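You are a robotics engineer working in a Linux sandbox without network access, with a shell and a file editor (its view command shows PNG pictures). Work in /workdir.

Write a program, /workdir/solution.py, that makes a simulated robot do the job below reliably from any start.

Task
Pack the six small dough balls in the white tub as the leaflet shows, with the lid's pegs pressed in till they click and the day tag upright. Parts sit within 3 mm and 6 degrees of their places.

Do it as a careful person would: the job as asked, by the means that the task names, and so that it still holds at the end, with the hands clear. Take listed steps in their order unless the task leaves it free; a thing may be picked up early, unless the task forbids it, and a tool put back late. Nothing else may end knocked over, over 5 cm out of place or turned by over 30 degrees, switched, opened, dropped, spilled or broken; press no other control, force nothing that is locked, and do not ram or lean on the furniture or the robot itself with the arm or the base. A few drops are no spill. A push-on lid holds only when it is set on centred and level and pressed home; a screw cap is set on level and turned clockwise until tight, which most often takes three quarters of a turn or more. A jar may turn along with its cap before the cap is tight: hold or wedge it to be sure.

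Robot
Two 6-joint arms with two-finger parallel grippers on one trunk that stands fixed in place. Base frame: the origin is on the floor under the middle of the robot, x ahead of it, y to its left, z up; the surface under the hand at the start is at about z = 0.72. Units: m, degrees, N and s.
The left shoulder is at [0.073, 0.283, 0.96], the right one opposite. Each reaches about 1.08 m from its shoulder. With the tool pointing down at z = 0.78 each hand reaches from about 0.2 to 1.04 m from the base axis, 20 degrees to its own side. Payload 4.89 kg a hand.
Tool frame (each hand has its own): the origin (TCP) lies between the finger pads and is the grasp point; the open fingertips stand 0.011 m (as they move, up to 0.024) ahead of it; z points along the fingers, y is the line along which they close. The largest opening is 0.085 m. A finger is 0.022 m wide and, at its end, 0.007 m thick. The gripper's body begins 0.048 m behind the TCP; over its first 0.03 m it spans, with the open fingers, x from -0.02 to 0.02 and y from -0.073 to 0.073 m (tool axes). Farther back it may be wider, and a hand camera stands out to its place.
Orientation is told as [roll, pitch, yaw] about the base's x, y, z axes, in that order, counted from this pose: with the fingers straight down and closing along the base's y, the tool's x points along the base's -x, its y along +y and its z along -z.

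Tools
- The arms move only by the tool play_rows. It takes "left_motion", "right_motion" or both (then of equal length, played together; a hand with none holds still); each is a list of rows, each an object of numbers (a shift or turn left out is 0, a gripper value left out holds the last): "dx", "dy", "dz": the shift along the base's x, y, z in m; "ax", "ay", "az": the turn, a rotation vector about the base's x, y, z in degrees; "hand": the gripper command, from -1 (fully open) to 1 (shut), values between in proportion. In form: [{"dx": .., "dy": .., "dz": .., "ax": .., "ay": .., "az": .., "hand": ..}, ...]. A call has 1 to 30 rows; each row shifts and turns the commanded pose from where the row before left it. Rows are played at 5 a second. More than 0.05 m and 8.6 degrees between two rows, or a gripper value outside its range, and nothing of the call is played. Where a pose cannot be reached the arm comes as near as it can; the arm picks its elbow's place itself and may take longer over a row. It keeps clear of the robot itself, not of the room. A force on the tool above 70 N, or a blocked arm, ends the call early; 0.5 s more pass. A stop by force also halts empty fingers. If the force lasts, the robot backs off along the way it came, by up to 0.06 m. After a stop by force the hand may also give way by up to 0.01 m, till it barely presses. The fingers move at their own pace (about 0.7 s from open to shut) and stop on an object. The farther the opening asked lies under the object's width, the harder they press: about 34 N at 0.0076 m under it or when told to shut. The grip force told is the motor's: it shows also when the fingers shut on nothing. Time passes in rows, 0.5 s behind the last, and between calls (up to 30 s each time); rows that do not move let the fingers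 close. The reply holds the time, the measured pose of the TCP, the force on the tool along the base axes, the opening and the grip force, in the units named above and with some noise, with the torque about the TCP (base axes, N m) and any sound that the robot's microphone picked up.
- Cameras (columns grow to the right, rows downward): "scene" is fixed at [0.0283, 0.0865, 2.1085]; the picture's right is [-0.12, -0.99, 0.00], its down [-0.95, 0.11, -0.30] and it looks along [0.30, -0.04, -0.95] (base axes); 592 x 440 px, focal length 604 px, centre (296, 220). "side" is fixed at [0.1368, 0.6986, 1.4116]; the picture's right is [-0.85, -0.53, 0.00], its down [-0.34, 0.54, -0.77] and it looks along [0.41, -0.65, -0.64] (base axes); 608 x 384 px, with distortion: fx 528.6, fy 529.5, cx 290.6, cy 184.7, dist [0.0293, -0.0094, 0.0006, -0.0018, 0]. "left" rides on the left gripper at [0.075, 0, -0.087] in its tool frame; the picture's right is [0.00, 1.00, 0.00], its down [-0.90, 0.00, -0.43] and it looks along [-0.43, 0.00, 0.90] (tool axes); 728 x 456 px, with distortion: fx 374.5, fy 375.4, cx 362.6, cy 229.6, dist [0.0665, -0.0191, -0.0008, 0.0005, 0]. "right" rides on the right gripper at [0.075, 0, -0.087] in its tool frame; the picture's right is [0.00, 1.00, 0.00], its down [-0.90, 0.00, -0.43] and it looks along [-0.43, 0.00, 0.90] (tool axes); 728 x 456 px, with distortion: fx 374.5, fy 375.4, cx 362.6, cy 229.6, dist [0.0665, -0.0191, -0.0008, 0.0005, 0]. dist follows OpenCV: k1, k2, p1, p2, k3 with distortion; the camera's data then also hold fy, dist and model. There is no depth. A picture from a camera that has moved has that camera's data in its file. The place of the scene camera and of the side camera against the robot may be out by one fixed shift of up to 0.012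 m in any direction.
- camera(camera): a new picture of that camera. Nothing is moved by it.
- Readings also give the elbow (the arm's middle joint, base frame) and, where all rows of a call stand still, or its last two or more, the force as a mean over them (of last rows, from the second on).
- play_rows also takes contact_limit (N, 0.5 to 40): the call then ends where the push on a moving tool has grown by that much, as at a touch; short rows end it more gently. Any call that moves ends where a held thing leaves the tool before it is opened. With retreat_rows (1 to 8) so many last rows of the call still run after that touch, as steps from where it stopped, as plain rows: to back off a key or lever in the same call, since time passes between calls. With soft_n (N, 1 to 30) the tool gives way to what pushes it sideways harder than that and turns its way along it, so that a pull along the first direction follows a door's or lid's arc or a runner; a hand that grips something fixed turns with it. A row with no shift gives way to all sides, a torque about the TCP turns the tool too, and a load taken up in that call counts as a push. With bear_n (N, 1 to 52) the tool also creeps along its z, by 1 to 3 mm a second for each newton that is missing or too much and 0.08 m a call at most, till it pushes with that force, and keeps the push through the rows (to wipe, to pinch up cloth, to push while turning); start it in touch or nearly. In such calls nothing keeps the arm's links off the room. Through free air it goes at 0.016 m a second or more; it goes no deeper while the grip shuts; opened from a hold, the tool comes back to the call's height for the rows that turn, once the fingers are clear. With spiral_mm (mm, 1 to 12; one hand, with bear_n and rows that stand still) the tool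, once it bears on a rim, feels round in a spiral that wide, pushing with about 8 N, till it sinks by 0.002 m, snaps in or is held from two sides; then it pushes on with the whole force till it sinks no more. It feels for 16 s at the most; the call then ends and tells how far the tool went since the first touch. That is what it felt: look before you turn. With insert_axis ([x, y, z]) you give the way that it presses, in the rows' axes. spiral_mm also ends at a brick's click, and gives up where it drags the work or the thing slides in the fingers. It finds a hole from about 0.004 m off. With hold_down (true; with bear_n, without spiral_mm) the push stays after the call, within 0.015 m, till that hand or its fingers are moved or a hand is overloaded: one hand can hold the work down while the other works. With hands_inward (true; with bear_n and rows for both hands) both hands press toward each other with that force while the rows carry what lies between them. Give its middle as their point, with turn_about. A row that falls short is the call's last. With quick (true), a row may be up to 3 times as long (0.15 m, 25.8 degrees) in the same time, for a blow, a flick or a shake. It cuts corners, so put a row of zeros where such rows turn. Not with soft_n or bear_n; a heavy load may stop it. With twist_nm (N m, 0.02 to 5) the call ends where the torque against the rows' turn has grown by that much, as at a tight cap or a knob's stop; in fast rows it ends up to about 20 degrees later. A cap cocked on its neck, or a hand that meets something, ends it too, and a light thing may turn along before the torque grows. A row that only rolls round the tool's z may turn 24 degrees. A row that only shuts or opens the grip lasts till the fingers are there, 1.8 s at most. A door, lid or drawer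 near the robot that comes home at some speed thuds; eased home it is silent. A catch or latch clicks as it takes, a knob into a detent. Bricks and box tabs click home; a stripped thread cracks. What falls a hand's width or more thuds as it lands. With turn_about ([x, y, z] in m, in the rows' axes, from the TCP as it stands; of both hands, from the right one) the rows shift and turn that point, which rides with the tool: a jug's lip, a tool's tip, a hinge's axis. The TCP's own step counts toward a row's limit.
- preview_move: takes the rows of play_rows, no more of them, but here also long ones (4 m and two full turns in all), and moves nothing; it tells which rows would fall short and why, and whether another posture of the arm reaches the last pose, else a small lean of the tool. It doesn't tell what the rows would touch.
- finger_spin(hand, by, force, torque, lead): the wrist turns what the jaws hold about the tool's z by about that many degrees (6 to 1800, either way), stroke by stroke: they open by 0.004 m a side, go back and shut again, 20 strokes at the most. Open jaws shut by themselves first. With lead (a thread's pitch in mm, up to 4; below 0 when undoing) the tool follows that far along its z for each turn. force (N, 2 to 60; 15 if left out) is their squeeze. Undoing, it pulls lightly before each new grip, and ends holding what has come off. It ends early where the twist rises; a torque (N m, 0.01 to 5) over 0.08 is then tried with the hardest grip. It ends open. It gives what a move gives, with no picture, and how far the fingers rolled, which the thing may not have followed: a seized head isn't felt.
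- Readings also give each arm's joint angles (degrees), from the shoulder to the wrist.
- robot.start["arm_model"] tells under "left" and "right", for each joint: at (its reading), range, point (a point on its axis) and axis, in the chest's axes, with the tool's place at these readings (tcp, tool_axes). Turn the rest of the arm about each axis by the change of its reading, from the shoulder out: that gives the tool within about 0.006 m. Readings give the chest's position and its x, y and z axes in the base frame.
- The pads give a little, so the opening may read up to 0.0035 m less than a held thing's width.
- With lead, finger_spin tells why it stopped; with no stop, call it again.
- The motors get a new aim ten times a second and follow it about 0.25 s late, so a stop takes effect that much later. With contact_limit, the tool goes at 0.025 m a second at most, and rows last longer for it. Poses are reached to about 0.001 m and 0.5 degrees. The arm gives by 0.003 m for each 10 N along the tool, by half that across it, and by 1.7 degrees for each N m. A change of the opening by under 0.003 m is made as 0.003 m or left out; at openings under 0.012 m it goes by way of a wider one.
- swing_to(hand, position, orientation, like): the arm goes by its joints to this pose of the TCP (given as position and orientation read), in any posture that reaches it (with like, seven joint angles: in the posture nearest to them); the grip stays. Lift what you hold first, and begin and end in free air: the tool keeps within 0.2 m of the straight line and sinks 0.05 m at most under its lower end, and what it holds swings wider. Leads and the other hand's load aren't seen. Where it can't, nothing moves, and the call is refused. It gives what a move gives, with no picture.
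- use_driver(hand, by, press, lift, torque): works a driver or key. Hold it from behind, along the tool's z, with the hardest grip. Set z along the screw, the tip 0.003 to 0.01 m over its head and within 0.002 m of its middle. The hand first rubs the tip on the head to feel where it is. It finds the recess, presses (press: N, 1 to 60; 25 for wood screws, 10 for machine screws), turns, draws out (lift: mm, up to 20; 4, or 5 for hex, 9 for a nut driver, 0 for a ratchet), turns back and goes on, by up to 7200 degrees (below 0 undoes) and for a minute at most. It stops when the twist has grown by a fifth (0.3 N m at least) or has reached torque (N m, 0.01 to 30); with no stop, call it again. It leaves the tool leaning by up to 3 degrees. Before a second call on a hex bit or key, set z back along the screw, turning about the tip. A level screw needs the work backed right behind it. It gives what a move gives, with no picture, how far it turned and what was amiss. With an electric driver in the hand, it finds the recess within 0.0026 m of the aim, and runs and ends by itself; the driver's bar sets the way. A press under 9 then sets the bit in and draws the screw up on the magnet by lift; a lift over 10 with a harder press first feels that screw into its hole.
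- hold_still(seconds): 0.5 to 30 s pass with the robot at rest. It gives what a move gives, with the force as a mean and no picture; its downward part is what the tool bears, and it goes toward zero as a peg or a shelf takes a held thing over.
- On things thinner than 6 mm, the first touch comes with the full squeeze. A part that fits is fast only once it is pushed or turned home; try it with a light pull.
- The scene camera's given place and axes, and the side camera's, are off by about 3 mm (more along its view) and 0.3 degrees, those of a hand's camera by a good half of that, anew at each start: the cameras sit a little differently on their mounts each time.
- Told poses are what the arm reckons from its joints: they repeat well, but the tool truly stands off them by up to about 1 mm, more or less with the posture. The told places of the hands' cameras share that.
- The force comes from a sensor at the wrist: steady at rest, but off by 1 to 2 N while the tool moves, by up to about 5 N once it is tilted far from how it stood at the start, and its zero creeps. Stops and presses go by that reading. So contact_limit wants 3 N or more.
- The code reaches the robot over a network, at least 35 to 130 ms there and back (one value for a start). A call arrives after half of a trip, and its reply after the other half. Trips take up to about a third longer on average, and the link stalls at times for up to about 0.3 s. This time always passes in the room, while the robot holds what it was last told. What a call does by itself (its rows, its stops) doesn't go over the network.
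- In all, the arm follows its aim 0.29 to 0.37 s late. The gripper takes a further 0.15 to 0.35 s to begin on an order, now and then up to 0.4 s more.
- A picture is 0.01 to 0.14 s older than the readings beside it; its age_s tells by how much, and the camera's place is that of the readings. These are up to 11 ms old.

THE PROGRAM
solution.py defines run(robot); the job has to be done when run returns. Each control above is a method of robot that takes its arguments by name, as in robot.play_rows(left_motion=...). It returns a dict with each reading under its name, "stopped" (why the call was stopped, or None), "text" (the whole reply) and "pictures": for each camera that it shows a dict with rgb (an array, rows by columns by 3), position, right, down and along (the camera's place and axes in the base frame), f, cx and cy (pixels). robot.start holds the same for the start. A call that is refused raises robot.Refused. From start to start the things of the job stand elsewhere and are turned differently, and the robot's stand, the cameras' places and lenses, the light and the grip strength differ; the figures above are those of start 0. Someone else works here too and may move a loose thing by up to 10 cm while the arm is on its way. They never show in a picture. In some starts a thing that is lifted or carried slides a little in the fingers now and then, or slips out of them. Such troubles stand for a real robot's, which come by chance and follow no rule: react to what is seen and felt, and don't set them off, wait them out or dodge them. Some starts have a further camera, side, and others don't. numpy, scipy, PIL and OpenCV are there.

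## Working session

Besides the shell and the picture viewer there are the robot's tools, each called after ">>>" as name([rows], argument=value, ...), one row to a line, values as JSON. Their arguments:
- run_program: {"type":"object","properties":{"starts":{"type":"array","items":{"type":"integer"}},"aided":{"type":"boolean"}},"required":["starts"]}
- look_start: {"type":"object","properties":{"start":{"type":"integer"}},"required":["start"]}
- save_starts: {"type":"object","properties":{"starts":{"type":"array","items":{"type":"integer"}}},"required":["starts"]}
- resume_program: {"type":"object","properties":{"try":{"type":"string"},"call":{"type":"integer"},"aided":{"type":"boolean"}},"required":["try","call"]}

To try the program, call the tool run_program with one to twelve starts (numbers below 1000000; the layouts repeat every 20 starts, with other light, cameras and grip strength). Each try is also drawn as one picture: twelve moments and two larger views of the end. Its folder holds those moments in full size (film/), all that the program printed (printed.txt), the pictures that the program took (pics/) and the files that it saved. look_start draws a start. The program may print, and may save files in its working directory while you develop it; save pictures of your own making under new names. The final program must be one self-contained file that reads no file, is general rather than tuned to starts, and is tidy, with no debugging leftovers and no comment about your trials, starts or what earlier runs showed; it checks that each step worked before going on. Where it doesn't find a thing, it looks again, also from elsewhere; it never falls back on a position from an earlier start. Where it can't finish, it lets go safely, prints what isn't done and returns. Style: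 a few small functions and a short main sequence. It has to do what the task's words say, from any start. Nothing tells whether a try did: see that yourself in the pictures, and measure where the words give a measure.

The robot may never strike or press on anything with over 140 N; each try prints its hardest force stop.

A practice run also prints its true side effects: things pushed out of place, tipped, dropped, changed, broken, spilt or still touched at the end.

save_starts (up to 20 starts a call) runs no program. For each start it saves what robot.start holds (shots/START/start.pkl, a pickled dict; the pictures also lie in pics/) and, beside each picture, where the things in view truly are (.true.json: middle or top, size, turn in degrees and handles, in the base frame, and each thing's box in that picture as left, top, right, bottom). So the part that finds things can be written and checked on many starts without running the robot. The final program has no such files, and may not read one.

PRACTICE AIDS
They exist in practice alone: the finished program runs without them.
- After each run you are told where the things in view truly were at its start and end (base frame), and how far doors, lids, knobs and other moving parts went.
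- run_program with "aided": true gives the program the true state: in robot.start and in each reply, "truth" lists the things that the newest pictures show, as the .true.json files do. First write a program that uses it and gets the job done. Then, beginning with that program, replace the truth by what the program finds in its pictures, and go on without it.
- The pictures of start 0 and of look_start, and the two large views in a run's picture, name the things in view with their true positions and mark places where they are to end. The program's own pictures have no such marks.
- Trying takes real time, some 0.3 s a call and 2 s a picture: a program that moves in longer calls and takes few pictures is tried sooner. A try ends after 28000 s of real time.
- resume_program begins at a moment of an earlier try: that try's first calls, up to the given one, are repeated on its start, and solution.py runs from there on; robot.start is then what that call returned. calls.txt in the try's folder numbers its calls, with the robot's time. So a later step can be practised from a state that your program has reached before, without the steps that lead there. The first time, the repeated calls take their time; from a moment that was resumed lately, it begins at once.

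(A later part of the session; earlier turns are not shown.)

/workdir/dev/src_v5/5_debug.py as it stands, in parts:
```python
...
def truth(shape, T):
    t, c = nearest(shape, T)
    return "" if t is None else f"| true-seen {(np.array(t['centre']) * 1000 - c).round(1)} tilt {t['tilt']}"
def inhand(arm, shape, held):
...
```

>>> run_program(starts=[49,53,46,41,42,44,45,47,48,50,51,59], aided=true)

```text
start 49: the program ran to its end; ended at 992 s after 662 calls; force stops 0; side effects: none; picture: runs/025_start49/film.png
truly, at the start (base frame, m): white dough tub middle [0.446, -0.13, 0.746], turned -86.0 degrees; long divider middle [0.317, -0.134, 0.743], turned -86.0 degrees; short divider middle [0.281, -0.136, 0.743], turned -86.0 degrees; short divider middle [0.245, -0.139, 0.743], turned -86.0 degrees; small dough ball middle [0.305, 0.174, 0.741], turned 104.0 degrees; small dough ball middle [0.325, 0.096, 0.741], turned 154.0 degrees; small dough ball middle [0.383, 0.193, 0.741], turned -156.0 degrees; small dough ball middle [0.402, 0.115, 0.741], turned -106.0 degrees; small dough ball middle [0.461, 0.212, 0.741], turned -56.0 degrees; small dough ball middle [0.48, 0.135, 0.741], turned -6.0 degrees; blue tub lid middle [0.447, -0.385, 0.736], turned -2.0 degrees; yellow day tag middle [0.238, -0.379, 0.748], turned -96.0 degrees; red locking peg middle [0.248, -0.282, 0.741], turned 84.0 degrees; red locking peg middle [0.244, -0.325, 0.741], turned 84.0 degrees; leaflet middle [0.731, -0.13, 0.841], turned -85.0 degrees; brown takeaway box lid flap middle [0.49, -0.537, 0.721], turned to 0.0 degrees (shut 90.0, open 0.0)
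truly, at the end (base frame, m): white dough tub middle [0.446, -0.131, 0.746], turned -85.0 degrees; long divider middle [0.455, -0.13, 0.741], turned -85.0 degrees; short divider middle [0.458, -0.166, 0.741], turned -175.0 degrees; short divider middle [0.452, -0.095, 0.741], turned -175.0 degrees; small dough ball middle [0.411, -0.062, 0.741], turned 92.0 degrees; small dough ball middle [0.485, -0.056, 0.741], turned 144.0 degrees; small dough ball middle [0.425, -0.205, 0.741], turned -180.0 degrees; small dough ball middle [0.417, -0.134, 0.741], turned -116.0 degrees; small dough ball middle [0.499, -0.198, 0.741], turned -81.0 degrees; small dough ball middle [0.492, -0.127, 0.741], turned -31.0 degrees; blue tub lid middle [0.456, -0.131, 0.781], turned 95.0 degrees; yellow day tag middle [0.366, -0.139, 0.753], turned -85.0 degrees; red locking peg middle [0.466, -0.254, 0.775], turned 88.0 degrees; red locking peg middle [0.444, -0.007, 0.775], turned 104.0 degrees; red seal ring middle [0.495, 0.575, 0.724], turned 90.0 degrees; brown takeaway box left lid wing middle [0.378, -0.632, 0.721], turned to 0.0 degrees (shut 90.0, open 0.0)
truly, parts that move: brown takeaway box lid flap turns from 90 (shut) to 0 (open) degrees: 0 at the start, 0 to 0 on the way, 0 at the end; brown takeaway box lid turns from 90 (shut) to 0 (open) degrees: 0 at the start, 0 to 0 on the way, 0 at the end; brown takeaway box left lid wing turns from 90 (shut) to 0 (open) degrees: 0 at the start, 0 to 0 on the way, 0 at the end
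dough ball: it is not where it was; looking again
peg: it is not between the fingers; looking again
The tub is packed.

start 53: the program ran to its end; ended at 964 s after 643 calls; force stops 0; side effects: none; picture: runs/025_start53/film.png
truly, at the start (base frame, m): white dough tub middle [0.471, -0.096, 0.746], turned -94.0 degrees; long divider middle [0.319, -0.072, 0.743], turned -77.0 degrees; short divider middle [0.284, -0.08, 0.743], turned -77.0 degrees; short divider middle [0.249, -0.088, 0.743], turned -77.0 degrees; small dough ball middle [0.348, 0.226, 0.741], turned 82.0 degrees; small dough ball middle [0.336, 0.146, 0.741], turned 132.0 degrees; small dough ball middle [0.427, 0.214, 0.741], turned -178.0 degrees; small dough ball middle [0.415, 0.135, 0.741], turned -128.0 degrees; small dough ball middle [0.506, 0.202, 0.741], turned -78.0 degrees; small dough ball middle [0.495, 0.123, 0.741], turned -28.0 degrees; blue tub lid middle [0.441, -0.341, 0.736], turned -2.0 degrees; yellow day tag middle [0.263, -0.35, 0.748], turned -87.0 degrees; red locking peg middle [0.257, -0.253, 0.741], turned 93.0 degrees; red locking peg middle [0.26, -0.296, 0.741], turned 93.0 degrees; brown takeaway box lid flap middle [0.49, -0.487, 0.721], turned to 0.0 degrees (shut 90.0, open 0.0); leaflet middle [0.728, -0.147, 0.841], turned -90.0 degrees
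truly, at the end (base frame, m): white dough tub middle [0.469, -0.097, 0.746], turned -94.0 degrees; long divider middle [0.478, -0.097, 0.741], turned -94.0 degrees; short divider middle [0.475, -0.134, 0.741], turned 176.0 degrees; short divider middle [0.48, -0.062, 0.741], turned 176.0 degrees; small dough ball middle [0.52, -0.029, 0.741], turned 48.0 degrees; small dough ball middle [0.51, -0.173, 0.741], turned 113.0 degrees; small dough ball middle [0.441, -0.096, 0.741], turned 147.0 degrees; small dough ball middle [0.436, -0.167, 0.741], turned -133.0 degrees; small dough ball middle [0.446, -0.024, 0.741], turned -112.0 degrees; small dough ball middle [0.515, -0.101, 0.741], turned -63.0 degrees; blue tub lid middle [0.478, -0.097, 0.781], turned 85.0 degrees; yellow day tag middle [0.389, -0.09, 0.753], turned -94.0 degrees; red locking peg middle [0.487, 0.026, 0.775], turned 73.0 degrees; red locking peg middle [0.468, -0.221, 0.775], turned 89.0 degrees; brown takeaway box left lid wing middle [0.378, -0.582, 0.721], turned to 0.0 degrees (shut 90.0, open 0.0); brown takeaway box lid middle [0.49, -0.585, 0.721], turned to 0.0 degrees (shut 90.0, open 0.0)
truly, parts that move: brown takeaway box lid flap turns from 90 (shut) to 0 (open) degrees: 0 at the start, 0 to 0 on the way, 0 at the end; brown takeaway box left lid wing turns from 90 (shut) to 0 (open) degrees: 0 at the start, 0 to 0 on the way, 0 at the end; brown takeaway box lid turns from 90 (shut) to 0 (open) degrees: 0 at the start, 0 to 0 on the way, 0 at the end
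dough ball: it is not where it was; looking again
dough ball: it is not between the fingers; looking again
The tub is packed.

start 46: the program ran to its end; ended at 843 s after 538 calls; force stops 0; side effects: none; picture: runs/025_start46/film.png
truly, at the start (base frame, m): white dough tub middle [0.623, -0.054, 0.746], turned -86.0 degrees; long divider middle [0.469, -0.077, 0.743], turned -81.0 degrees; short divider middle [0.433, -0.083, 0.743], turned -81.0 degrees; short divider middle [0.398, -0.088, 0.743], turned -81.0 degrees; small dough ball middle [0.498, 0.272, 0.741], turned 86.0 degrees; small dough ball middle [0.492, 0.193, 0.741], turned 136.0 degrees; small dough ball middle [0.578, 0.267, 0.741], turned -174.0 degrees; small dough ball middle [0.572, 0.187, 0.741], turned -124.0 degrees; small dough ball middle [0.657, 0.261, 0.741], turned -74.0 degrees; small dough ball middle [0.652, 0.182, 0.741], turned -24.0 degrees; blue tub lid middle [0.587, -0.295, 0.736], turned 2.0 degrees; yellow day tag middle [0.393, -0.327, 0.748], turned -88.0 degrees; red locking peg middle [0.389, -0.23, 0.741], turned 92.0 degrees; red locking peg middle [0.391, -0.273, 0.741], turned 92.0 degrees; brown takeaway box lid flap middle [0.64, -0.437, 0.721], turned to 0.0 degrees (shut 90.0, open 0.0); oiled steel tray middle [0.575, 0.227, 0.724], turned -94.0 degrees
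truly, at the end (base frame, m): white dough tub middle [0.619, -0.058, 0.746], turned -85.0 degrees; long divider middle [0.628, -0.057, 0.741], turned -85.0 degrees; short divider middle [0.632, -0.093, 0.741], turned -175.0 degrees; short divider middle [0.625, -0.021, 0.741], turned -175.0 degrees; small dough ball middle [0.658, 0.018, 0.741], turned 46.0 degrees; small dough ball middle [0.598, -0.131, 0.741], turned 111.0 degrees; small dough ball middle [0.592, -0.061, 0.741], turned 146.0 degrees; small dough ball middle [0.671, -0.125, 0.741], turned -149.0 degrees; small dough ball middle [0.586, 0.011, 0.741], turned -115.0 degrees; small dough ball middle [0.665, -0.054, 0.741], turned -49.0 degrees; blue tub lid middle [0.628, -0.056, 0.781], turned 95.0 degrees; yellow day tag middle [0.54, -0.065, 0.753], turned -85.0 degrees; red locking peg middle [0.639, -0.181, 0.775], turned 83.0 degrees; red locking peg middle [0.617, 0.066, 0.775], turned 98.0 degrees; brown takeaway box left back ear middle [0.517, -0.639, 0.721], turned to 0.0 degrees (shut 90.0, open 0.0); brown takeaway box left lid wing middle [0.528, -0.532, 0.721], turned to 0.0 degrees (shut 90.0, open 0.0)
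truly, parts that move: brown takeaway box lid flap turns from 90 (shut) to 0 (open) degrees: 0 at the start, 0 to 0 on the way, 0 at the end; brown takeaway box left back ear turns from 90 (shut) to 0 (open) degrees: 0 at the start, 0 to 0 on the way, 0 at the end; brown takeaway box left lid wing turns from 90 (shut) to 0 (open) degrees: 0 at the start, 0 to 0 on the way, 0 at the end
The tub is packed.

start 41: the program ran to its end; ended at 1025 s after 627 calls; force stops 0; side effects: none; picture: runs/025_start41/film.png
truly, at the start (base frame, m): white dough tub middle [0.668, -0.076, 0.746], turned -96.0 degrees; long divider middle [0.512, -0.093, 0.743], turned -81.0 degrees; short divider middle [0.476, -0.099, 0.743], turned -81.0 degrees; short divider middle [0.44, -0.104, 0.743], turned -81.0 degrees; small dough ball middle [0.504, 0.255, 0.741], turned 79.0 degrees; small dough ball middle [0.489, 0.176, 0.741], turned 129.0 degrees; small dough ball middle [0.583, 0.24, 0.741], turned 179.0 degrees; small dough ball middle [0.568, 0.161, 0.741], turned -131.0 degrees; small dough ball middle [0.661, 0.225, 0.741], turned -81.0 degrees; small dough ball middle [0.646, 0.146, 0.741], turned -31.0 degrees; blue tub lid middle [0.638, -0.32, 0.736], turned 1.0 degrees; yellow day tag middle [0.456, -0.37, 0.748], turned -89.0 degrees; red locking peg middle [0.455, -0.273, 0.741], turned 91.0 degrees; red locking peg middle [0.456, -0.316, 0.741], turned 91.0 degrees; brown takeaway box lid flap middle [0.69, -0.487, 0.721], turned to 0.0 degrees (shut 90.0, open 0.0); peg holder middle [0.456, -0.328, 0.729], turned -89.0 degrees
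truly, at the end (base frame, m): white dough tub middle [0.663, -0.083, 0.746], turned -94.0 degrees; long divider middle [0.673, -0.083, 0.741], turned -94.0 degrees; short divider middle [0.67, -0.119, 0.741], turned 176.0 degrees; short divider middle [0.676, -0.047, 0.741], turned 175.0 degrees; small dough ball middle [0.711, -0.087, 0.741], turned 29.0 degrees; small dough ball middle [0.716, -0.014, 0.741], turned 90.0 degrees; small dough ball middle [0.631, -0.152, 0.741], turned 156.0 degrees; small dough ball middle [0.636, -0.08, 0.741], turned -166.0 degrees; small dough ball middle [0.704, -0.157, 0.741], turned -130.0 degrees; small dough ball middle [0.643, -0.008, 0.741], turned -65.0 degrees; blue tub lid middle [0.673, -0.084, 0.781], turned 86.0 degrees; yellow day tag middle [0.585, -0.077, 0.753], turned -94.0 degrees; red locking peg middle [0.682, 0.04, 0.775], turned 86.0 degrees; red locking peg middle [0.663, -0.207, 0.775], turned 87.0 degrees; brown takeaway box left lid wing middle [0.578, -0.582, 0.721], turned to 0.0 degrees (shut 90.0, open 0.0); brown takeaway box left back ear middle [0.567, -0.689, 0.721], turned to 0.0 degrees (shut 90.0, open 0.0)
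truly, parts that move: brown takeaway box lid flap turns from 90 (shut) to 0 (open) degrees: 0 at the start, 0 to 0 on the way, 0 at the end; brown takeaway box left lid wing turns from 90 (shut) to 0 (open) degrees: 0 at the start, 0 to 0 on the way, 0 at the end; brown takeaway box left back ear turns from 90 (shut) to 0 (open) degrees: 0 at the start, 0 to 0 on the way, 0 at the end
dough ball: it is not where it was; looking again
The tub is packed.

start 42: the program ran to its end; ended at 956 s after 570 calls; force stops 0; side effects: none; picture: runs/025_start42/film.png
truly, at the start (base frame, m): white dough tub middle [0.465, -0.004, 0.746], turned -86.0 degrees; long divider middle [0.332, 0.014, 0.743], turned -86.0 degrees; short divider middle [0.296, 0.012, 0.743], turned -86.0 degrees; short divider middle [0.261, 0.01, 0.743], turned -86.0 degrees; small dough ball middle [0.275, 0.29, 0.741], turned 122.0 degrees; small dough ball middle [0.317, 0.222, 0.741], turned 172.0 degrees; small dough ball middle [0.343, 0.332, 0.741], turned -138.0 degrees; small dough ball middle [0.385, 0.264, 0.741], turned -88.0 degrees; small dough ball middle [0.411, 0.374, 0.741], turned -38.0 degrees; small dough ball middle [0.453, 0.306, 0.741], turned 12.0 degrees; blue tub lid middle [0.434, -0.247, 0.736], turned -3.0 degrees; yellow day tag middle [0.239, -0.233, 0.748], turned -87.0 degrees; red locking peg middle [0.234, -0.136, 0.741], turned 93.0 degrees; red locking peg middle [0.236, -0.179, 0.741], turned 93.0 degrees; oiled steel tray middle [0.364, 0.298, 0.724], turned -58.0 degrees; leaflet middle [0.733, 0.096, 0.841], turned -97.0 degrees
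truly, at the end (base frame, m): white dough tub middle [0.455, -0.005, 0.746], turned -86.0 degrees; long divider middle [0.464, -0.005, 0.741], turned -86.0 degrees; short divider middle [0.467, -0.041, 0.741], turned -176.0 degrees; short divider middle [0.462, 0.031, 0.741], turned -176.0 degrees; small dough ball middle [0.5, -0.003, 0.741], turned 81.0 degrees; small dough ball middle [0.507, -0.075, 0.741], turned 146.0 degrees; small dough ball middle [0.433, -0.08, 0.741], turned 165.0 degrees; small dough ball middle [0.428, -0.008, 0.741], turned -129.0 degrees; small dough ball middle [0.498, 0.068, 0.741], turned -90.0 degrees; small dough ball middle [0.424, 0.064, 0.741], turned -29.0 degrees; blue tub lid middle [0.464, -0.004, 0.781], turned 94.0 degrees; yellow day tag middle [0.376, -0.01, 0.753], turned -86.0 degrees; red locking peg middle [0.472, -0.129, 0.775], turned 52.0 degrees; red locking peg middle [0.456, 0.119, 0.775], turned 69.0 degrees; brown takeaway box back wall middle [0.49, -0.588, 0.721], turned to -0.0 degrees (shut 90.0, open 0.0); brown takeaway box left back ear middle [0.367, -0.589, 0.721], turned to 0.0 degrees (shut 90.0, open 0.0)
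truly, parts that move: brown takeaway box back wall turns from 90 (shut) to 0 (open) degrees: -0 at the start, -0 to -0 on the way, -0 at the end; brown takeaway box left back ear turns from 90 (shut) to 0 (open) degrees: 0 at the start, 0 to 0 on the way, 0 at the end; brown takeaway box lid flap turns from 90 (shut) to 0 (open) degrees: 0 at the start, 0 to 0 on the way, 0 at the end; brown takeaway box left lid wing turns from 90 (shut) to 0 (open) degrees: 0 at the start, 0 to 0 on the way, 0 at the end
day tag: it is not where it should be; looking again
The tub is packed.

start 44: the program ran to its end; ended at 880 s after 563 calls; force stops 0; side effects: none; picture: runs/025_start44/film.png
truly, at the start (base frame, m): white dough tub middle [0.439, 0.0, 0.746], turned -89.0 degrees; long divider middle [0.314, -0.042, 0.743], turned -90.0 degrees; short divider middle [0.279, -0.041, 0.743], turned -90.0 degrees; short divider middle [0.243, -0.041, 0.743], turned -90.0 degrees; small dough ball middle [0.301, 0.323, 0.741], turned 86.0 degrees; small dough ball middle [0.295, 0.243, 0.741], turned 136.0 degrees; small dough ball middle [0.38, 0.317, 0.741], turned -174.0 degrees; small dough ball middle [0.375, 0.238, 0.741], turned -124.0 degrees; small dough ball middle [0.46, 0.312, 0.741], turned -74.0 degrees; small dough ball middle [0.455, 0.232, 0.741], turned -24.0 degrees; blue tub lid middle [0.478, -0.243, 0.736], turned 0.0 degrees; yellow day tag middle [0.278, -0.28, 0.748], turned -84.0 degrees; red locking peg middle [0.267, -0.183, 0.741], turned 96.0 degrees; red locking peg middle [0.272, -0.226, 0.741], turned 96.0 degrees; leaflet middle [0.688, 0.107, 0.841], turned -84.0 degrees; rice dough plug middle [0.575,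 0.645, 0.737], turned 90.0 degrees
truly, at the end (base frame, m): white dough tub middle [0.435, -0.003, 0.746], turned -90.0 degrees; long divider middle [0.444, -0.003, 0.741], turned -89.0 degrees; short divider middle [0.445, -0.039, 0.741], turned -179.0 degrees; short divider middle [0.443, 0.033, 0.741], turned -180.0 degrees; small dough ball middle [0.482, -0.003, 0.741], turned 27.0 degrees; small dough ball middle [0.48, 0.069, 0.741], turned 107.0 degrees; small dough ball middle [0.481, -0.075, 0.741], turned 142.0 degrees; small dough ball middle [0.408, -0.075, 0.741], turned -153.0 degrees; small dough ball middle [0.407, -0.004, 0.741], turned -119.0 degrees; small dough ball middle [0.406, 0.068, 0.741], turned -53.0 degrees; blue tub lid middle [0.444, -0.003, 0.781], turned 91.0 degrees; yellow day tag middle [0.355, -0.004, 0.753], turned -90.0 degrees; red locking peg middle [0.445, -0.127, 0.775], turned 67.0 degrees; red locking peg middle [0.443, 0.121, 0.775], turned 172.0 degrees; brown takeaway box back wall middle [0.49, -0.588, 0.721], turned to -0.0 degrees (shut 90.0, open 0.0); brown takeaway box left back ear middle [0.367, -0.589, 0.721], turned to 0.0 degrees (shut 90.0, open 0.0)
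truly, parts that move: brown takeaway box left lid wing turns from 90 (shut) to 0 (open) degrees: 0 at the start, 0 to 0 on the way, 0 at the end; brown takeaway box lid turns from 90 (shut) to 0 (open) degrees: 0 at the start, 0 to 0 on the way, 0 at the end; brown takeaway box lid flap turns from 90 (shut) to 0 (open) degrees: 0 at the start, 0 to 0 on the way, 0 at the end; brown takeaway box back wall turns from 90 (shut) to 0 (open) degrees: -0 at the start, -0 to -0 on the way, -0 at the end; brown takeaway box left back ear turns from 90 (shut) to 0 (open) degrees: 0 at the start, 0 to 0 on the way, 0 at the end
The tub is packed.

start 45: the program ran to its end; ended at 897 s after 551 calls; force stops 0; side effects: none; picture: runs/025_start45/film.png
truly, at the start (base frame, m): white dough tub middle [0.553, -0.075, 0.746], turned -94.0 degrees; long divider middle [0.41, -0.069, 0.743], turned -92.0 degrees; short divider middle [0.374, -0.068, 0.743], turned -92.0 degrees; short divider middle [0.338, -0.067, 0.743], turned -92.0 degrees; small dough ball middle [0.422, 0.212, 0.741], turned 121.0 degrees; small dough ball middle [0.463, 0.143, 0.741], turned 171.0 degrees; small dough ball middle [0.49, 0.253, 0.741], turned -139.0 degrees; small dough ball middle [0.532, 0.185, 0.741], turned -89.0 degrees; small dough ball middle [0.559, 0.295, 0.741], turned -39.0 degrees; small dough ball middle [0.6, 0.226, 0.741], turned 11.0 degrees; blue tub lid middle [0.605, -0.332, 0.736], turned -5.0 degrees; yellow day tag middle [0.354, -0.316, 0.748], turned -90.0 degrees; red locking peg middle [0.355, -0.219, 0.741], turned 90.0 degrees; red locking peg middle [0.355, -0.262, 0.741], turned 90.0 degrees; oiled steel tray middle [0.511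, 0.219, 0.724], turned -59.0 degrees; leaflet middle [0.82, 0.003, 0.841], turned -85.0 degrees
truly, at the end (base frame, m): white dough tub middle [0.55, -0.075, 0.746], turned -94.0 degrees; long divider middle [0.559, -0.076, 0.741], turned -94.0 degrees; short divider middle [0.557, -0.112, 0.741], turned 176.0 degrees; short divider middle [0.562, -0.04, 0.741], turned 176.0 degrees; small dough ball middle [0.526, -0.002, 0.741], turned 87.0 degrees; small dough ball middle [0.592, -0.151, 0.741], turned 138.0 degrees; small dough ball middle [0.597, -0.078, 0.741], turned 172.0 degrees; small dough ball middle [0.601, -0.007, 0.741], turned -123.0 degrees; small dough ball middle [0.516, -0.145, 0.741], turned -89.0 degrees; small dough ball middle [0.522, -0.074, 0.741], turned -37.0 degrees; blue tub lid middle [0.559, -0.075, 0.781], turned 86.0 degrees; yellow day tag middle [0.471, -0.07, 0.753], turned -94.0 degrees; red locking peg middle [0.551, -0.199, 0.775], turned 71.0 degrees; red locking peg middle [0.567, 0.048, 0.775], turned 86.0 degrees; brown takeaway box left lid wing middle [0.478, -0.582, 0.721], turned to 0.0 degrees (shut 90.0, open 0.0); brown takeaway box left back ear middle [0.467, -0.689, 0.721], turned to 0.0 degrees (shut 90.0, open 0.0)
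truly, parts that move: brown takeaway box left lid wing turns from 90 (shut) to 0 (open) degrees: 0 at the start, 0 to 0 on the way, 0 at the end; brown takeaway box left back ear turns from 90 (shut) to 0 (open) degrees: 0 at the start, 0 to 0 on the way, 0 at the end; brown takeaway box lid flap turns from 90 (shut) to 0 (open) degrees: 0 at the start, 0 to 0 on the way, 0 at the end; brown takeaway box lid turns from 90 (shut) to 0 (open) degrees: 0 at the start, 0 to 0 on the way, 0 at the end
The tub is packed.

start 47: the program ran to its end; ended at 863 s after 541 calls; force stops 0; side effects: none; picture: runs/025_start47/film.png
truly, at the start (base frame, m): white dough tub middle [0.606, -0.145, 0.746], turned -99.0 degrees; long divider middle [0.446, -0.129, 0.743], turned -92.0 degrees; short divider middle [0.41, -0.128, 0.743], turned -92.0 degrees; short divider middle [0.374, -0.127, 0.743], turned -92.0 degrees; small dough ball middle [0.519, 0.186, 0.741], turned 78.0 degrees; small dough ball middle [0.502, 0.108, 0.741], turned 128.0 degrees; small dough ball middle [0.597, 0.169, 0.741], turned 178.0 degrees; small dough ball middle [0.58, 0.091, 0.741], turned -132.0 degrees; small dough ball middle [0.675, 0.153, 0.741], turned -82.0 degrees; small dough ball middle [0.659, 0.075, 0.741], turned -32.0 degrees; blue tub lid middle [0.595, -0.39, 0.736], turned 0.0 degrees; yellow day tag middle [0.4, -0.404, 0.748], turned -88.0 degrees; red locking peg middle [0.397, -0.308, 0.741], turned 92.0 degrees; red locking peg middle [0.398, -0.351, 0.741], turned 92.0 degrees; oiled steel tray middle [0.589, 0.13, 0.724], turned -102.0 degrees; peg holder middle [0.399, -0.363, 0.729], turned -88.0 degrees
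truly, at the end (base frame, m): white dough tub middle [0.602, -0.156, 0.746], turned -98.0 degrees; long divider middle [0.612, -0.157, 0.741], turned -98.0 degrees; short divider middle [0.607, -0.193, 0.741], turned 172.0 degrees; short divider middle [0.616, -0.121, 0.741], turned 172.0 degrees; small dough ball middle [0.648, -0.162, 0.741], turned 41.0 degrees; small dough ball middle [0.639, -0.23, 0.741], turned 90.0 degrees; small dough ball middle [0.573, -0.15, 0.741], turned 141.0 degrees; small dough ball middle [0.565, -0.221, 0.741], turned -170.0 degrees; small dough ball middle [0.582, -0.078, 0.741], turned -119.0 degrees; small dough ball middle [0.656, -0.088, 0.741], turned -68.0 degrees; blue tub lid middle [0.612, -0.156, 0.781], turned 82.0 degrees; yellow day tag middle [0.523, -0.146, 0.753], turned -98.0 degrees; red locking peg middle [0.627, -0.034, 0.775], turned 87.0 degrees; red locking peg middle [0.595, -0.28, 0.775], turned 100.0 degrees; brown takeaway box left lid wing middle [0.528, -0.632, 0.721], turned to 0.0 degrees (shut 90.0, open 0.0); brown takeaway box left back ear middle [0.517, -0.739, 0.721], turned to 0.0 degrees (shut 90.0, open 0.0)
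truly, parts that move: brown takeaway box left lid wing turns from 90 (shut) to 0 (open) degrees: 0 at the start, 0 to 0 on the way, 0 at the end; brown takeaway box left back ear turns from 90 (shut) to 0 (open) degrees: 0 at the start, 0 to 0 on the way, 0 at the end; brown takeaway box lid flap turns from 90 (shut) to 0 (open) degrees: 0 at the start, 0 to 0 on the way, 0 at the end; brown takeaway box lid turns from 90 (shut) to 0 (open) degrees: 0 at the start, 0 to 0 on the way, 0 at the end
The tub is packed.

start 48: the program ran to its end; ended at 990 s after 649 calls; force stops 0; side effects: none; picture: runs/025_start48/film.png
truly, at the start (base frame, m): white dough tub middle [0.581, -0.065, 0.746], turned -95.0 degrees; long divider middle [0.426, -0.056, 0.743], turned -107.0 degrees; short divider middle [0.392, -0.045, 0.743], turned -107.0 degrees; short divider middle [0.358, -0.035, 0.743], turned -107.0 degrees; small dough ball middle [0.407, 0.255, 0.741], turned 79.0 degrees; small dough ball middle [0.392, 0.177, 0.741], turned 129.0 degrees; small dough ball middle [0.486, 0.24, 0.741], turned 179.0 degrees; small dough ball middle [0.471, 0.162, 0.741], turned -131.0 degrees; small dough ball middle [0.564, 0.225, 0.741], turned -81.0 degrees; small dough ball middle [0.549, 0.147, 0.741], turned -31.0 degrees; blue tub lid middle [0.543, -0.324, 0.736], turned -10.0 degrees; yellow day tag middle [0.359, -0.348, 0.748], turned -84.0 degrees; red locking peg middle [0.349, -0.251, 0.741], turned 96.0 degrees; red locking peg middle [0.353, -0.294, 0.741], turned 96.0 degrees; oiled steel tray middle [0.478, 0.201, 0.724], turned -101.0 degrees; divider rack middle [0.392, -0.045, 0.729], turned -107.0 degrees
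truly, at the end (base frame, m): white dough tub middle [0.575, -0.068, 0.746], turned -94.0 degrees; long divider middle [0.584, -0.068, 0.741], turned -94.0 degrees; short divider middle [0.581, -0.104, 0.741], turned 176.0 degrees; short divider middle [0.587, -0.032, 0.741], turned 176.0 degrees; small dough ball middle [0.552, 0.006, 0.741], turned 43.0 degrees; small dough ball middle [0.542, -0.138, 0.741], turned 95.0 degrees; small dough ball middle [0.547, -0.066, 0.741], turned 130.0 degrees; small dough ball middle [0.616, -0.142, 0.741], turned -164.0 degrees; small dough ball middle [0.62, -0.071, 0.741], turned -132.0 degrees; small dough ball middle [0.626, 0.001, 0.741], turned -64.0 degrees; blue tub lid middle [0.583, -0.068, 0.781], turned 86.0 degrees; yellow day tag middle [0.495, -0.063, 0.753], turned -94.0 degrees; red locking peg middle [0.592, 0.055, 0.775], turned 92.0 degrees; red locking peg middle [0.575, -0.192, 0.775], turned 93.0 degrees; brown takeaway box left lid wing middle [0.478, -0.582, 0.721], turned to 0.0 degrees (shut 90.0, open 0.0); brown takeaway box left back ear middle [0.467, -0.689, 0.721], turned to 0.0 degrees (shut 90.0, open 0.0)
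truly, parts that move: brown takeaway box left lid wing turns from 90 (shut) to 0 (open) degrees: 0 at the start, 0 to 0 on the way, 0 at the end; brown takeaway box lid turns from 90 (shut) to 0 (open) degrees: 0 at the start, 0 to 0 on the way, 0 at the end; brown takeaway box lid flap turns from 90 (shut) to 0 (open) degrees: 0 at the start, 0 to 0 on the way, 0 at the end; brown takeaway box left back ear turns from 90 (shut) to 0 (open) degrees: 0 at the start, 0 to 0 on the way, 0 at the end
dough ball: it is not where it was; looking again
dough ball: it is not between the fingers; looking again
The tub is packed.

start 50: the program ran to its end; ended at 1399 s after 931 calls; force stops 0; side effects: none; picture: runs/025_start50/film.png
truly, at the start (base frame, m): white dough tub middle [0.45, 0.014, 0.746], turned -90.0 degrees; long divider middle [0.321, 0.037, 0.743], turned -81.0 degrees; short divider middle [0.285, 0.031, 0.743], turned -81.0 degrees; short divider middle [0.25, 0.025, 0.743], turned -81.0 degrees; small dough ball middle [0.36, 0.368, 0.741], turned 72.0 degrees; small dough ball middle [0.335, 0.292, 0.741], turned 122.0 degrees; small dough ball middle [0.436, 0.343, 0.741], turned 172.0 degrees; small dough ball middle [0.411, 0.267, 0.741], turned -138.0 degrees; small dough ball middle [0.512, 0.319, 0.741], turned -88.0 degrees; small dough ball middle [0.487, 0.243, 0.741], turned -38.0 degrees; blue tub lid middle [0.44, -0.223, 0.736], turned 0.0 degrees; yellow day tag middle [0.237, -0.236, 0.748], turned -87.0 degrees; red locking peg middle [0.233, -0.139, 0.741], turned 93.0 degrees; red locking peg middle [0.235, -0.182, 0.741], turned 93.0 degrees; oiled steel tray middle [0.424, 0.305, 0.724], turned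 -108.0 degrees; leaflet middle [0.739, 0.011, 0.841], turned -94.0 degrees
truly, at the end (base frame, m): white dough tub middle [0.444, 0.04, 0.746], turned -90.0 degrees; long divider middle [0.453, 0.04, 0.741], turned -90.0 degrees; short divider middle [0.453, 0.004, 0.741], turned -180.0 degrees; short divider middle [0.453, 0.076, 0.741], turned -180.0 degrees; small dough ball middle [0.417, 0.111, 0.741], turned 12.0 degrees; small dough ball middle [0.491, 0.039, 0.741], turned 77.0 degrees; small dough ball middle [0.417, 0.04, 0.741], turned 112.0 degrees; small dough ball middle [0.416, -0.032, 0.741], turned -135.0 degrees; small dough ball middle [0.49, 0.112, 0.741], turned -133.0 degrees; small dough ball middle [0.49, -0.032, 0.741], turned -87.0 degrees; blue tub lid middle [0.453, 0.04, 0.781], turned 90.0 degrees; yellow day tag middle [0.364, 0.04, 0.753], turned -91.0 degrees; red locking peg middle [0.452, 0.164, 0.775], turned 138.0 degrees; red locking peg middle [0.454, -0.084, 0.775], turned 63.0 degrees; brown takeaway box back wall middle [0.49, -0.588, 0.721], turned to -0.0 degrees (shut 90.0, open 0.0); brown takeaway box left back ear middle [0.367, -0.589, 0.721], turned to 0.0 degrees (shut 90.0, open 0.0)
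truly, parts that move: brown takeaway box back wall turns from 90 (shut) to 0 (open) degrees: -0 at the start, -0 to -0 on the way, -0 at the end; brown takeaway box left back ear turns from 90 (shut) to 0 (open) degrees: 0 at the start, 0 to 0 on the way, 0 at the end; brown takeaway box lid flap turns from 90 (shut) to 0 (open) degrees: 0 at the start, 0 to 0 on the way, 0 at the end; brown takeaway box lid turns from 90 (shut) to 0 (open) degrees: 0 at the start, 0 to 0 on the way, 0 at the end; brown takeaway box left lid wing turns from 90 (shut) to 0 (open) degrees: 0 at the start, 0 to 0 on the way, 0 at the end
dough ball: it is not between the fingers; looking again
dough ball: it is not between the fingers; looking again
dough ball: it is stuck; looking again
dough ball: it is stuck; looking again
dough ball: it is stuck; looking again
dough ball: it is stuck; looking again
dough ball: it is stuck; looking again
dough ball: it is stuck; looking again
The tub is packed.

start 51: the program ran to its end; ended at 1019 s after 668 calls; force stops 0; side effects: none; picture: runs/025_start51/film.png
truly, at the start (base frame, m): white dough tub middle [0.751, -0.047, 0.746], turned -87.0 degrees; long divider middle [0.619, -0.111, 0.743], turned -95.0 degrees; short divider middle [0.583, -0.108, 0.743], turned -95.0 degrees; short divider middle [0.547, -0.104, 0.743], turned -95.0 degrees; small dough ball middle [0.638, 0.252, 0.741], turned 89.0 degrees; small dough ball middle [0.637, 0.172, 0.741], turned 139.0 degrees; small dough ball middle [0.718, 0.251, 0.741], turned -171.0 degrees; small dough ball middle [0.717, 0.171, 0.741], turned -121.0 degrees; small dough ball middle [0.798, 0.251, 0.741], turned -71.0 degrees; small dough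 ball middle [0.797, 0.171, 0.741], turned -21.0 degrees; blue tub lid middle [0.741, -0.342, 0.736], turned 2.0 degrees; yellow day tag middle [0.538, -0.367, 0.748], turned -106.0 degrees; red locking peg middle [0.565, -0.274, 0.741], turned 74.0 degrees; red locking peg middle [0.553, -0.315, 0.741], turned 74.0 degrees; peg holder middle [0.549, -0.327, 0.729], turned -106.0 degrees; oiled steel tray middle [0.717, 0.211, 0.724], turned -91.0 degrees
truly, at the end (base frame, m): white dough tub middle [0.747, -0.05, 0.746], turned -86.0 degrees; long divider middle [0.756, -0.049, 0.741], turned -86.0 degrees; short divider middle [0.759, -0.085, 0.741], turned -176.0 degrees; short divider middle [0.754, -0.013, 0.741], turned -176.0 degrees; small dough ball middle [0.715, 0.021, 0.741], turned 49.0 degrees; small dough ball middle [0.793, -0.047, 0.741], turned 114.0 degrees; small dough ball middle [0.72, -0.052, 0.741], turned 149.0 degrees; small dough ball middle [0.799, -0.119, 0.741], turned -145.0 degrees; small dough ball middle [0.789, 0.025, 0.741], turned -116.0 degrees; small dough ball middle [0.726, -0.124, 0.741], turned -46.0 degrees; blue tub lid middle [0.757, -0.049, 0.781], turned 95.0 degrees; yellow day tag middle [0.668, -0.056, 0.753], turned -86.0 degrees; red locking peg middle [0.747, 0.075, 0.775], turned 65.0 degrees; red locking peg middle [0.766, -0.173, 0.775], turned 79.0 degrees; brown takeaway box left lid wing middle [0.678, -0.582, 0.721], turned to 0.0 degrees (shut 90.0, open 0.0); brown takeaway box left back ear middle [0.667, -0.689, 0.721], turned to 0.0 degrees (shut 90.0, open 0.0)
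truly, parts that move: brown takeaway box left lid wing turns from 90 (shut) to 0 (open) degrees: 0 at the start, 0 to 0 on the way, 0 at the end; brown takeaway box left back ear turns from 90 (shut) to 0 (open) degrees: 0 at the start, 0 to 0 on the way, 0 at the end; brown takeaway box lid flap turns from 90 (shut) to 0 (open) degrees: 0 at the start, 0 to 0 on the way, 0 at the end; brown takeaway box lid turns from 90 (shut) to 0 (open) degrees: 0 at the start, 0 to 0 on the way, 0 at the end
dough ball: it is not between the fingers; looking again
dough ball: it is not where it was; looking again
The tub is packed.

start 59: the program ran to its end; ended at 981 s after 601 calls; force stops 0; side effects: none; picture: runs/025_start59/film.png
truly, at the start (base frame, m): white dough tub middle [0.64, 0.056, 0.746], turned -93.0 degrees; long divider middle [0.467, 0.026, 0.743], turned -75.0 degrees; short divider middle [0.432, 0.017, 0.743], turned -75.0 degrees; short divider middle [0.398, 0.008, 0.743], turned -75.0 degrees; small dough ball middle [0.444, 0.354, 0.741], turned 89.0 degrees; small dough ball middle [0.442, 0.274, 0.741], turned 139.0 degrees; small dough ball middle [0.524, 0.353, 0.741], turned -171.0 degrees; small dough ball middle [0.522, 0.273, 0.741], turned -121.0 degrees; small dough ball middle [0.604, 0.351, 0.741], turned -71.0 degrees; small dough ball middle [0.602, 0.271, 0.741], turned -21.0 degrees; blue tub lid middle [0.593, -0.18, 0.736], turned 2.0 degrees; yellow day tag middle [0.411, -0.219, 0.748], turned -95.0 degrees; red locking peg middle [0.419, -0.122, 0.741], turned 85.0 degrees; red locking peg middle [0.415, -0.165, 0.741], turned 85.0 degrees; oiled steel tray middle [0.523, 0.313, 0.724],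 turned -91.0 degrees; peg holder middle [0.414, -0.177, 0.729], turned -95.0 degrees
truly, at the end (base frame, m): white dough tub middle [0.636, 0.055, 0.746], turned -93.0 degrees; long divider middle [0.646, 0.055, 0.741], turned -93.0 degrees; short divider middle [0.644, 0.019, 0.741], turned 177.0 degrees; short divider middle [0.648, 0.09, 0.741], turned 177.0 degrees; small dough ball middle [0.605, -0.016, 0.741], turned 26.0 degrees; small dough ball middle [0.686, 0.124, 0.741], turned 90.0 degrees; small dough ball middle [0.679, -0.02, 0.741], turned 121.0 degrees; small dough ball middle [0.682, 0.052, 0.741], turned -169.0 degrees; small dough ball middle [0.609, 0.056, 0.741], turned -120.0 degrees; small dough ball middle [0.613, 0.129, 0.741], turned -69.0 degrees; blue tub lid middle [0.645, 0.055, 0.781], turned 87.0 degrees; yellow day tag middle [0.558, 0.06, 0.753], turned -93.0 degrees; red locking peg middle [0.652, 0.179, 0.775], turned 63.0 degrees; red locking peg middle [0.639, -0.069, 0.775], turned 67.0 degrees; brown takeaway box left side middle [0.517, -0.647, 0.721], turned to 0.0 degrees (shut 90.0, open 0.0); brown takeaway box left back ear middle [0.517, -0.539, 0.721], turned to 0.0 degrees (shut 90.0, open 0.0)
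truly, parts that move: brown takeaway box left side turns from 90 (shut) to 0 (open) degrees: 0 at the start, 0 to 0 on the way, 0 at the end; brown takeaway box left back ear turns from 90 (shut) to 0 (open) degrees: 0 at the start, 0 to 0 on the way, 0 at the end; brown takeaway box lid flap turns from 90 (shut) to 0 (open) degrees: 0 at the start, 0 to 0 on the way, 0 at the end; brown takeaway box left lid wing turns from 90 (shut) to 0 (open) degrees: 0 at the start, 0 to 0 on the way, 0 at the end; brown takeaway box lid turns from 90 (shut) to 0 (open) degrees: 0 at the start, 0 to 0 on the way, 0 at the end
lid: it is not between the fingers; looking again
The tub is packed.
```

```bash
cd /workdir; grep -h -B1 "FAILED" runs/025_start*/log.txt | grep FAILED | cut -c1-140; echo; grep -v "ranked\|no reach\|fallen:\|force on the tool changed\|calibrated" runs/025_start50/log.txt | sed -n '/STEP dough/,$p' | sed 's/true-seen/ts/' | cut -c1-130 | head -130
```

```text
FAILED it is not where it was [583 241 807 0 0 0] 362.6 
FAILED it is not where it should be [316 -22 833 -86 0 0] 915.1 
FAILED it is not where it was [406 256 807 0 0 0] 401.6 
FAILED it is not between the fingers [565 226 775 0 0 0] 452.9 | since grasp 1.9 s 19 mm
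FAILED it is not where it was [306 174 807 -30 0 0] 587.4 
FAILED it is not between the fingers [255 -282 832 0 30 0] 847.5 | since grasp 4.9 s 64 mm
FAILED it is not between the fingers [487 243 768 0 0 0] 294.7 | since grasp 0.9 s 12 mm
FAILED it is not between the fingers [415 86 825 -25 0 1] 407.2 | since grasp 6.9 s 250 mm
FAILED it is stuck [413 152 808 0 0 -1] 466.2 
FAILED it is stuck [409 156 800 0 0 0] 523.9 
FAILED it is stuck [410 160 797 0 0 -1] 581.4 
FAILED it is stuck [409 164 804 0 0 -1] 638.2 
FAILED it is stuck [410 170 805 0 0 -1] 695.2 
FAILED it is stuck [409 173 794 0 0 -1] 753.3 
FAILED it is not between the fingers [798 251 777 0 0 0] 553.8 | since grasp 2.3 s 20 mm
FAILED it is not where it was [797 251 809 0 0 0] 593.0 
FAILED it is not where it was [415 134 807 -30 0 0] 333.6 
FAILED it is not between the fingers [347 225 786 -15 0 0] 549.2 | since grasp 4.3 s 28 mm
FAILED it is not between the fingers [630 -13 830 62 0 0] 675.8 | since grasp 7.8 s 242 mm

STEP dough ball 250.4
 SURVEY dough ball [488. 248.]
  inspect dough ball [487 242.5 724 0 0 0] level 0.67 | ts [0.  0.5 0. ] tilt 0
  options left 72 1[0 0 33 45 0 0] 2[0 0 33 45 0 0]
  tub [-0.76 -0.37 -0.05] 0.92
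  last look [-0.1 0 0 0 0 0] 0.77 0.73 | ts [0.1 0.4 0. ] tilt 0
    felt [487.2 243.2 757.1 0 0 -0.3] [0.3 0.6 0.8] [ 0.4 -0.4  0.5]
  gripped 45 45.6 5.7 [ 0.4 -0.7  3. ]
    ! left row 2 (left hand): the held thing left the tool; the comman [] [487.1 243.1 768.5 0 -0.1 -0.4] [-0.2 -0.3  1.2] 49.0
FAILED it is not between the fingers [487 243 768 0 0 0] 294.7 | since grasp 0.9 s 12 mm
  tub [ 0.13  0.03 -0.02] 0.93
 SURVEY dough ball [487. 243.]
  inspect dough ball [487.2 243.3 724 0 0 0] level 0.63 | ts [-0.2 -0.3  0. ] tilt 0
  options left 72 1[0 0 33 45 0 0] 2[0 0 33 45 0 0]
  tub [0.03 0.1  0.02] 0.94
  last look [-0.2 -0.1 0 0 0 0] 0.71 0.67 | ts [ 0.  -0.2  0. ] tilt 0
    felt [487.2 243.2 757.2 0 0 -0.2] [0.2 0.  0.9] [ 0.6 -0.9  1.7]
    ! left row 3 (left hand): the held thing left the tool; the comman [] [487.2 243.1 757.3 0 0 -0.2] [ 0.4 -0.4  2.2] 46.0
  gripped 45 46.0 2.0 [ 0.2 -0.1  0.9]
    weight 0.7 dough ball
  tub [-0.08 -0.12 -0.04] 0.93
    felt [492.6 -60.3 757.4 -45.4 -0.2 0.1] [-0.2 -0.4  0.6] [ 0.7 -0.3  1.5]
    depth [-0.2 -0.4  0.1] False
  tub [0.22 0.37 0.  ] 0.97
  inspect dough ball [492.2 -60.3 724 -90.5 0 0] level 0.94 | ts [-0.2  0.3  0. ] tilt 0
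  SITS? [ 0.4 -0.8  0. ] 0.0
STEP dough ball 376.2
  inspect dough ball [410.9 267.4 724 0 0 0] level 0.68 | ts [ 0.1 -0.4  0. ] tilt 0
  options left 72 0[0 0 33 45 0 0] 1[0 0 33 45 0 0]
  tub [-0.24 -0.11  0.01] 0.92
  last look [0 -0.1 0 0 0 0] 0.7 0.76 | ts [ 0.1 -0.3  0. ] tilt 0
    felt [411.1 267.6 756.5 0 0.1 0.2] [0.2 0.3 0.2] [ 0.3 -0.3  1.3]
  gripped 45 46.0 2.6 [ 0.3 -0.2  3.7]
    weight 0.8 dough ball
    ! left row 6 (left hand): the held thing left the tool; the comman [] [415.2 86.2 825.2 -25.1 0 0.6] [ 0.3 -0.5  1.1] 44.8
FAILED it is not between the fingers [415 86 825 -25 0 1] 407.2 | since grasp 6.9 s 250 mm
  tub [ 0.14 -0.14  0.03] 0.94
 SURVEY dough ball [415.  86.]
  tub [ 0.26 -0.25  0.03] 0.4
  inspect dough ball [412.3 151.4 720.6 69.6 0 0] FREE 0.86 | ts [ 0.7  0.6 -0.6] tilt 0
  options left 2 32[0 0 33 45 0 0] 219[0 0 33 45 0 0]
  tub [ 0.14 -0.14 -0.03] 0.94
  last look [0.3 0.1 0 0 0 0] 0.87 0.92 | ts [ 0.4  0.4 -0.6] tilt 0
    felt [413.2 151.7 753.9 0.1 -0.1 -0.2] [0.6 0.1 1. ] [ 0.5 -0.6  0.6]
  gripped 45 47.1 6.2 [-0.2 -3.4  4.1]
    weight 4.1 dough ball
FAILED it is stuck [413 152 808 0 0 -1] 466.2 
  tub [-8.07  0.39  0.63] 0.93
 SURVEY dough ball [413. 152.]
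  tub [ 0.3  -0.04  0.08] 0.43
  inspect dough ball [409.5 156.1 720.4 0.2 0 0] FREE 0.91 | ts [ 0.5 -0.1 -0.4] tilt 0
  options left 4 32[0 0 33 45 0 0] 60[0 0 33 45 0 0]
  tub [-0.03 -0.06  0.03] 0.93
  last look [-0.1 -0.2 0 0 0 0] 0.74 0.8 | ts [ 0.6  0.1 -0.4] tilt 0
    felt [408.6 156 753.4 -0.1 -0.3 0.4] [-0.8  0.1  0.7] [ 0.  -0.9  1.2]
  gripped 45 46.7 7.0 [ 0.8 -3.2  2.8]
    weight 4.9 dough ball
FAILED it is stuck [409 156 800 0 0 0] 523.9 
  tub [-4.17 -0.89 -0.1 ] 0.94
 SURVEY dough ball [409. 156.]
  tub [0.39 0.04 0.03] 0.44
  inspect dough ball [409.7 160.4 752.7 84.1 0 180] FREE 0.84 | ts [ 0.3 -0.4  1.3] tilt 0
  options left 2 32[0 0 33 45 0 0] 215[0 0 33 45 0 0]
  tub [-0.01  0.05  0.01] 0.95
  last look [-0.1 0.1 0 0 0 0] 0.66 0.73 | ts [ 0.4 -0.5  1.3] tilt 0
    felt [409.9 160.1 752 0.1 -0.1 -0.1] [ 0.3 -0.4  1. ] [ 0.7 -0.9  0.7]
  gripped 45 47.1 6.6 [ 0.5 -3.9  3.6]
    weight 5.0 dough ball
FAILED it is stuck [410 160 797 0 0 -1] 581.4 
  tub [-3.24 -0.44  0.13] 0.93
 SURVEY dough ball [410. 160.]
  tub [0.32 0.06 0.02] 0.45
  inspect dough ball [409.5 163.9 720.5 0.2 0 0] FREE 0.89 | ts [ 0.5  0.1 -0.5] tilt 0
  options left 4 32[0 0 33 45 0 0] 60[0 0 33 45 0 0]
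  tub [ 0.13  0.03 -0.02] 0.97
  last look [-0.3 0 0 0 0 0] 0.86 0.91 | ts [ 0.8  0.1 -0.5] tilt 0
    felt [409.3 164.4 754 0.1 -0.3 0] [0.1 0.5 1.2] [ 0.  -0.1  1.2]
  gripped 45 47.1 5.3 [ 0.8 -2.8  2.9]
    weight 4.3 dough ball
FAILED it is stuck [409 164 804 0 0 -1] 638.2 
  tub [-5.96 -0.67 -0.11] 0.91
 SURVEY dough ball [409. 164.]
  tub [ 0.38 -0.09  0.03] 0.46
  inspect dough ball [409.6 169.7 720.3 0.3 0 0] FREE 0.77 | ts [ 0.4 -0.7 -0.3] tilt 0
  options left 4 32[0 0 33 45 0 0] 60[0 0 33 45 0 0]
  tub [-0.03  0.15  0.02] 0.94
  last look [-0.2 -0.2 0 0 0 0] 0.67 0.72 | ts [ 0.7 -0.4 -0.3] tilt 0
    felt [409.2 169.5 753.5 -0.1 0 -0.4] [-0.1  0.1  0.9] [ 0.3 -0.4  1.2]
  gripped 45 47.1 5.8 [ 0.2 -3.9  3. ]
    weight 3.9 dough ball
FAILED it is stuck [410 170 805 0 0 -1] 695.2 
  tub [-4.12 -1.35  0.01] 0.9
 SURVEY dough ball [410. 170.]
  tub [0.14 0.08 0.04] 0.45
  inspect dough ball [408.9 173.7 752.8 42.2 0 180] FREE 0.81 | ts [0.1 0.3 1.2] tilt 0
  options left 2 32[0 0 33 45 0 0] 209[0 0 33 45 0 0]
  tub [ 0.32  0.46 -0.01] 0.94
  last look [0.2 -0.1 0 0 0 0] 0.78 0.89 | ts [-0.1  0.4  1.2] tilt 0
    felt [409.3 173.5 751.8 -0.2 0.3 -0.2] [ 0.2 -0.1  0.7] [ 0.8 -1.1  0.4]
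  gripped 45 47.1 6.0 [ 1.  -3.8  3. ]
    weight 3.8 dough ball
FAILED it is stuck [409 173 794 0 0 -1] 753.3 
  tub [-3.44 -1.51 -0.21] 0.91
 SURVEY dough ball [409. 173.]
  tub [0.14 0.15 0.1 ] 0.45
  inspect dough ball [408.8 178.1 752.9 72.3 0 180] FREE 0.79 | ts [ 1.2 -0.1  1.1] tilt 0
    felt [408 177.4 773.4 -17.4 0.2 0.1] [-0.8 -0.7 15.1] [-0.3 -0.7  3.4]
  dragged [4.6 14.3 0 0 0 0] [412.7 192 773.2 -17.4 0.2 0] [-0.2 -0.8  3.7]
  inspect dough ball [414.1 190.9 753.1 72.1 0 180] FREE 0.79 | ts [-0.1  0.1  0.9] tilt 0
  options left 12 6[0 0 33 45 0 0] 12[0 0 33 45 0 0]
  tub [-0.04  0.32  0.07] 0.89
  last look [-0.1 0.3 0 0 0 0] 0.85 0.94 | ts [-0.4 -0.1  0.9] tilt 0
    felt [415.1 190.5 751.4 -75.1 -0.1 0] [ 0.7 -0.6  0. ] [ 0.2 -0.1  1.6]
  gripped 45 46.4 3.2 [-0.6 -0.1  3.5]
    weight 1.2 dough ball
    felt [415.8 -31.3 756.5 -45 0 0.1] [-0.5  0.2 -0.2] [ 0.3 -0.4  0.6]
    depth [-0.5  0.2 -0.7] False
  tub [ 0.1   0.1  -0.09] 0.95
  inspect dough ball [415.3 -31 724 -90 0 0] level 0.93 | ts [-0.3 -0.   0. ] tilt 0
  SITS? [-0.1 -0.5  0. ] 0.0
STEP dough ball 849.5
  inspect dough ball [334.9 292.1 724 0 0 0] level 0.65 | ts [ 0.1 -0.1  0. ] tilt 0
  options left 72 3[0 0 33 45 0 0] 4[0 0 33 45 0 0]
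  tub [ 0.02 -0.11  0.02] 0.95
  last look [-0.1 -0.1 0 0 0 0] 0.64 0.74 | ts [ 0.2 -0.   0. ] tilt 0
    felt [335.3 292.1 756.9 -0.1 0.2 -0.3] [0.5 0.1 0.6] [-0.1 -0.3  1.3]
  gripped 45 46.0 2.9 [-0.5 -0.4  4. ]
    weight 1.0 dough ball
    felt [490.2 40.2 757.4 -45 0.1 0.1] [ 0.1 -0.3  0.4] [0.6 0.  3.8]
    depth [ 0.1 -0.3 -0.1] False
```

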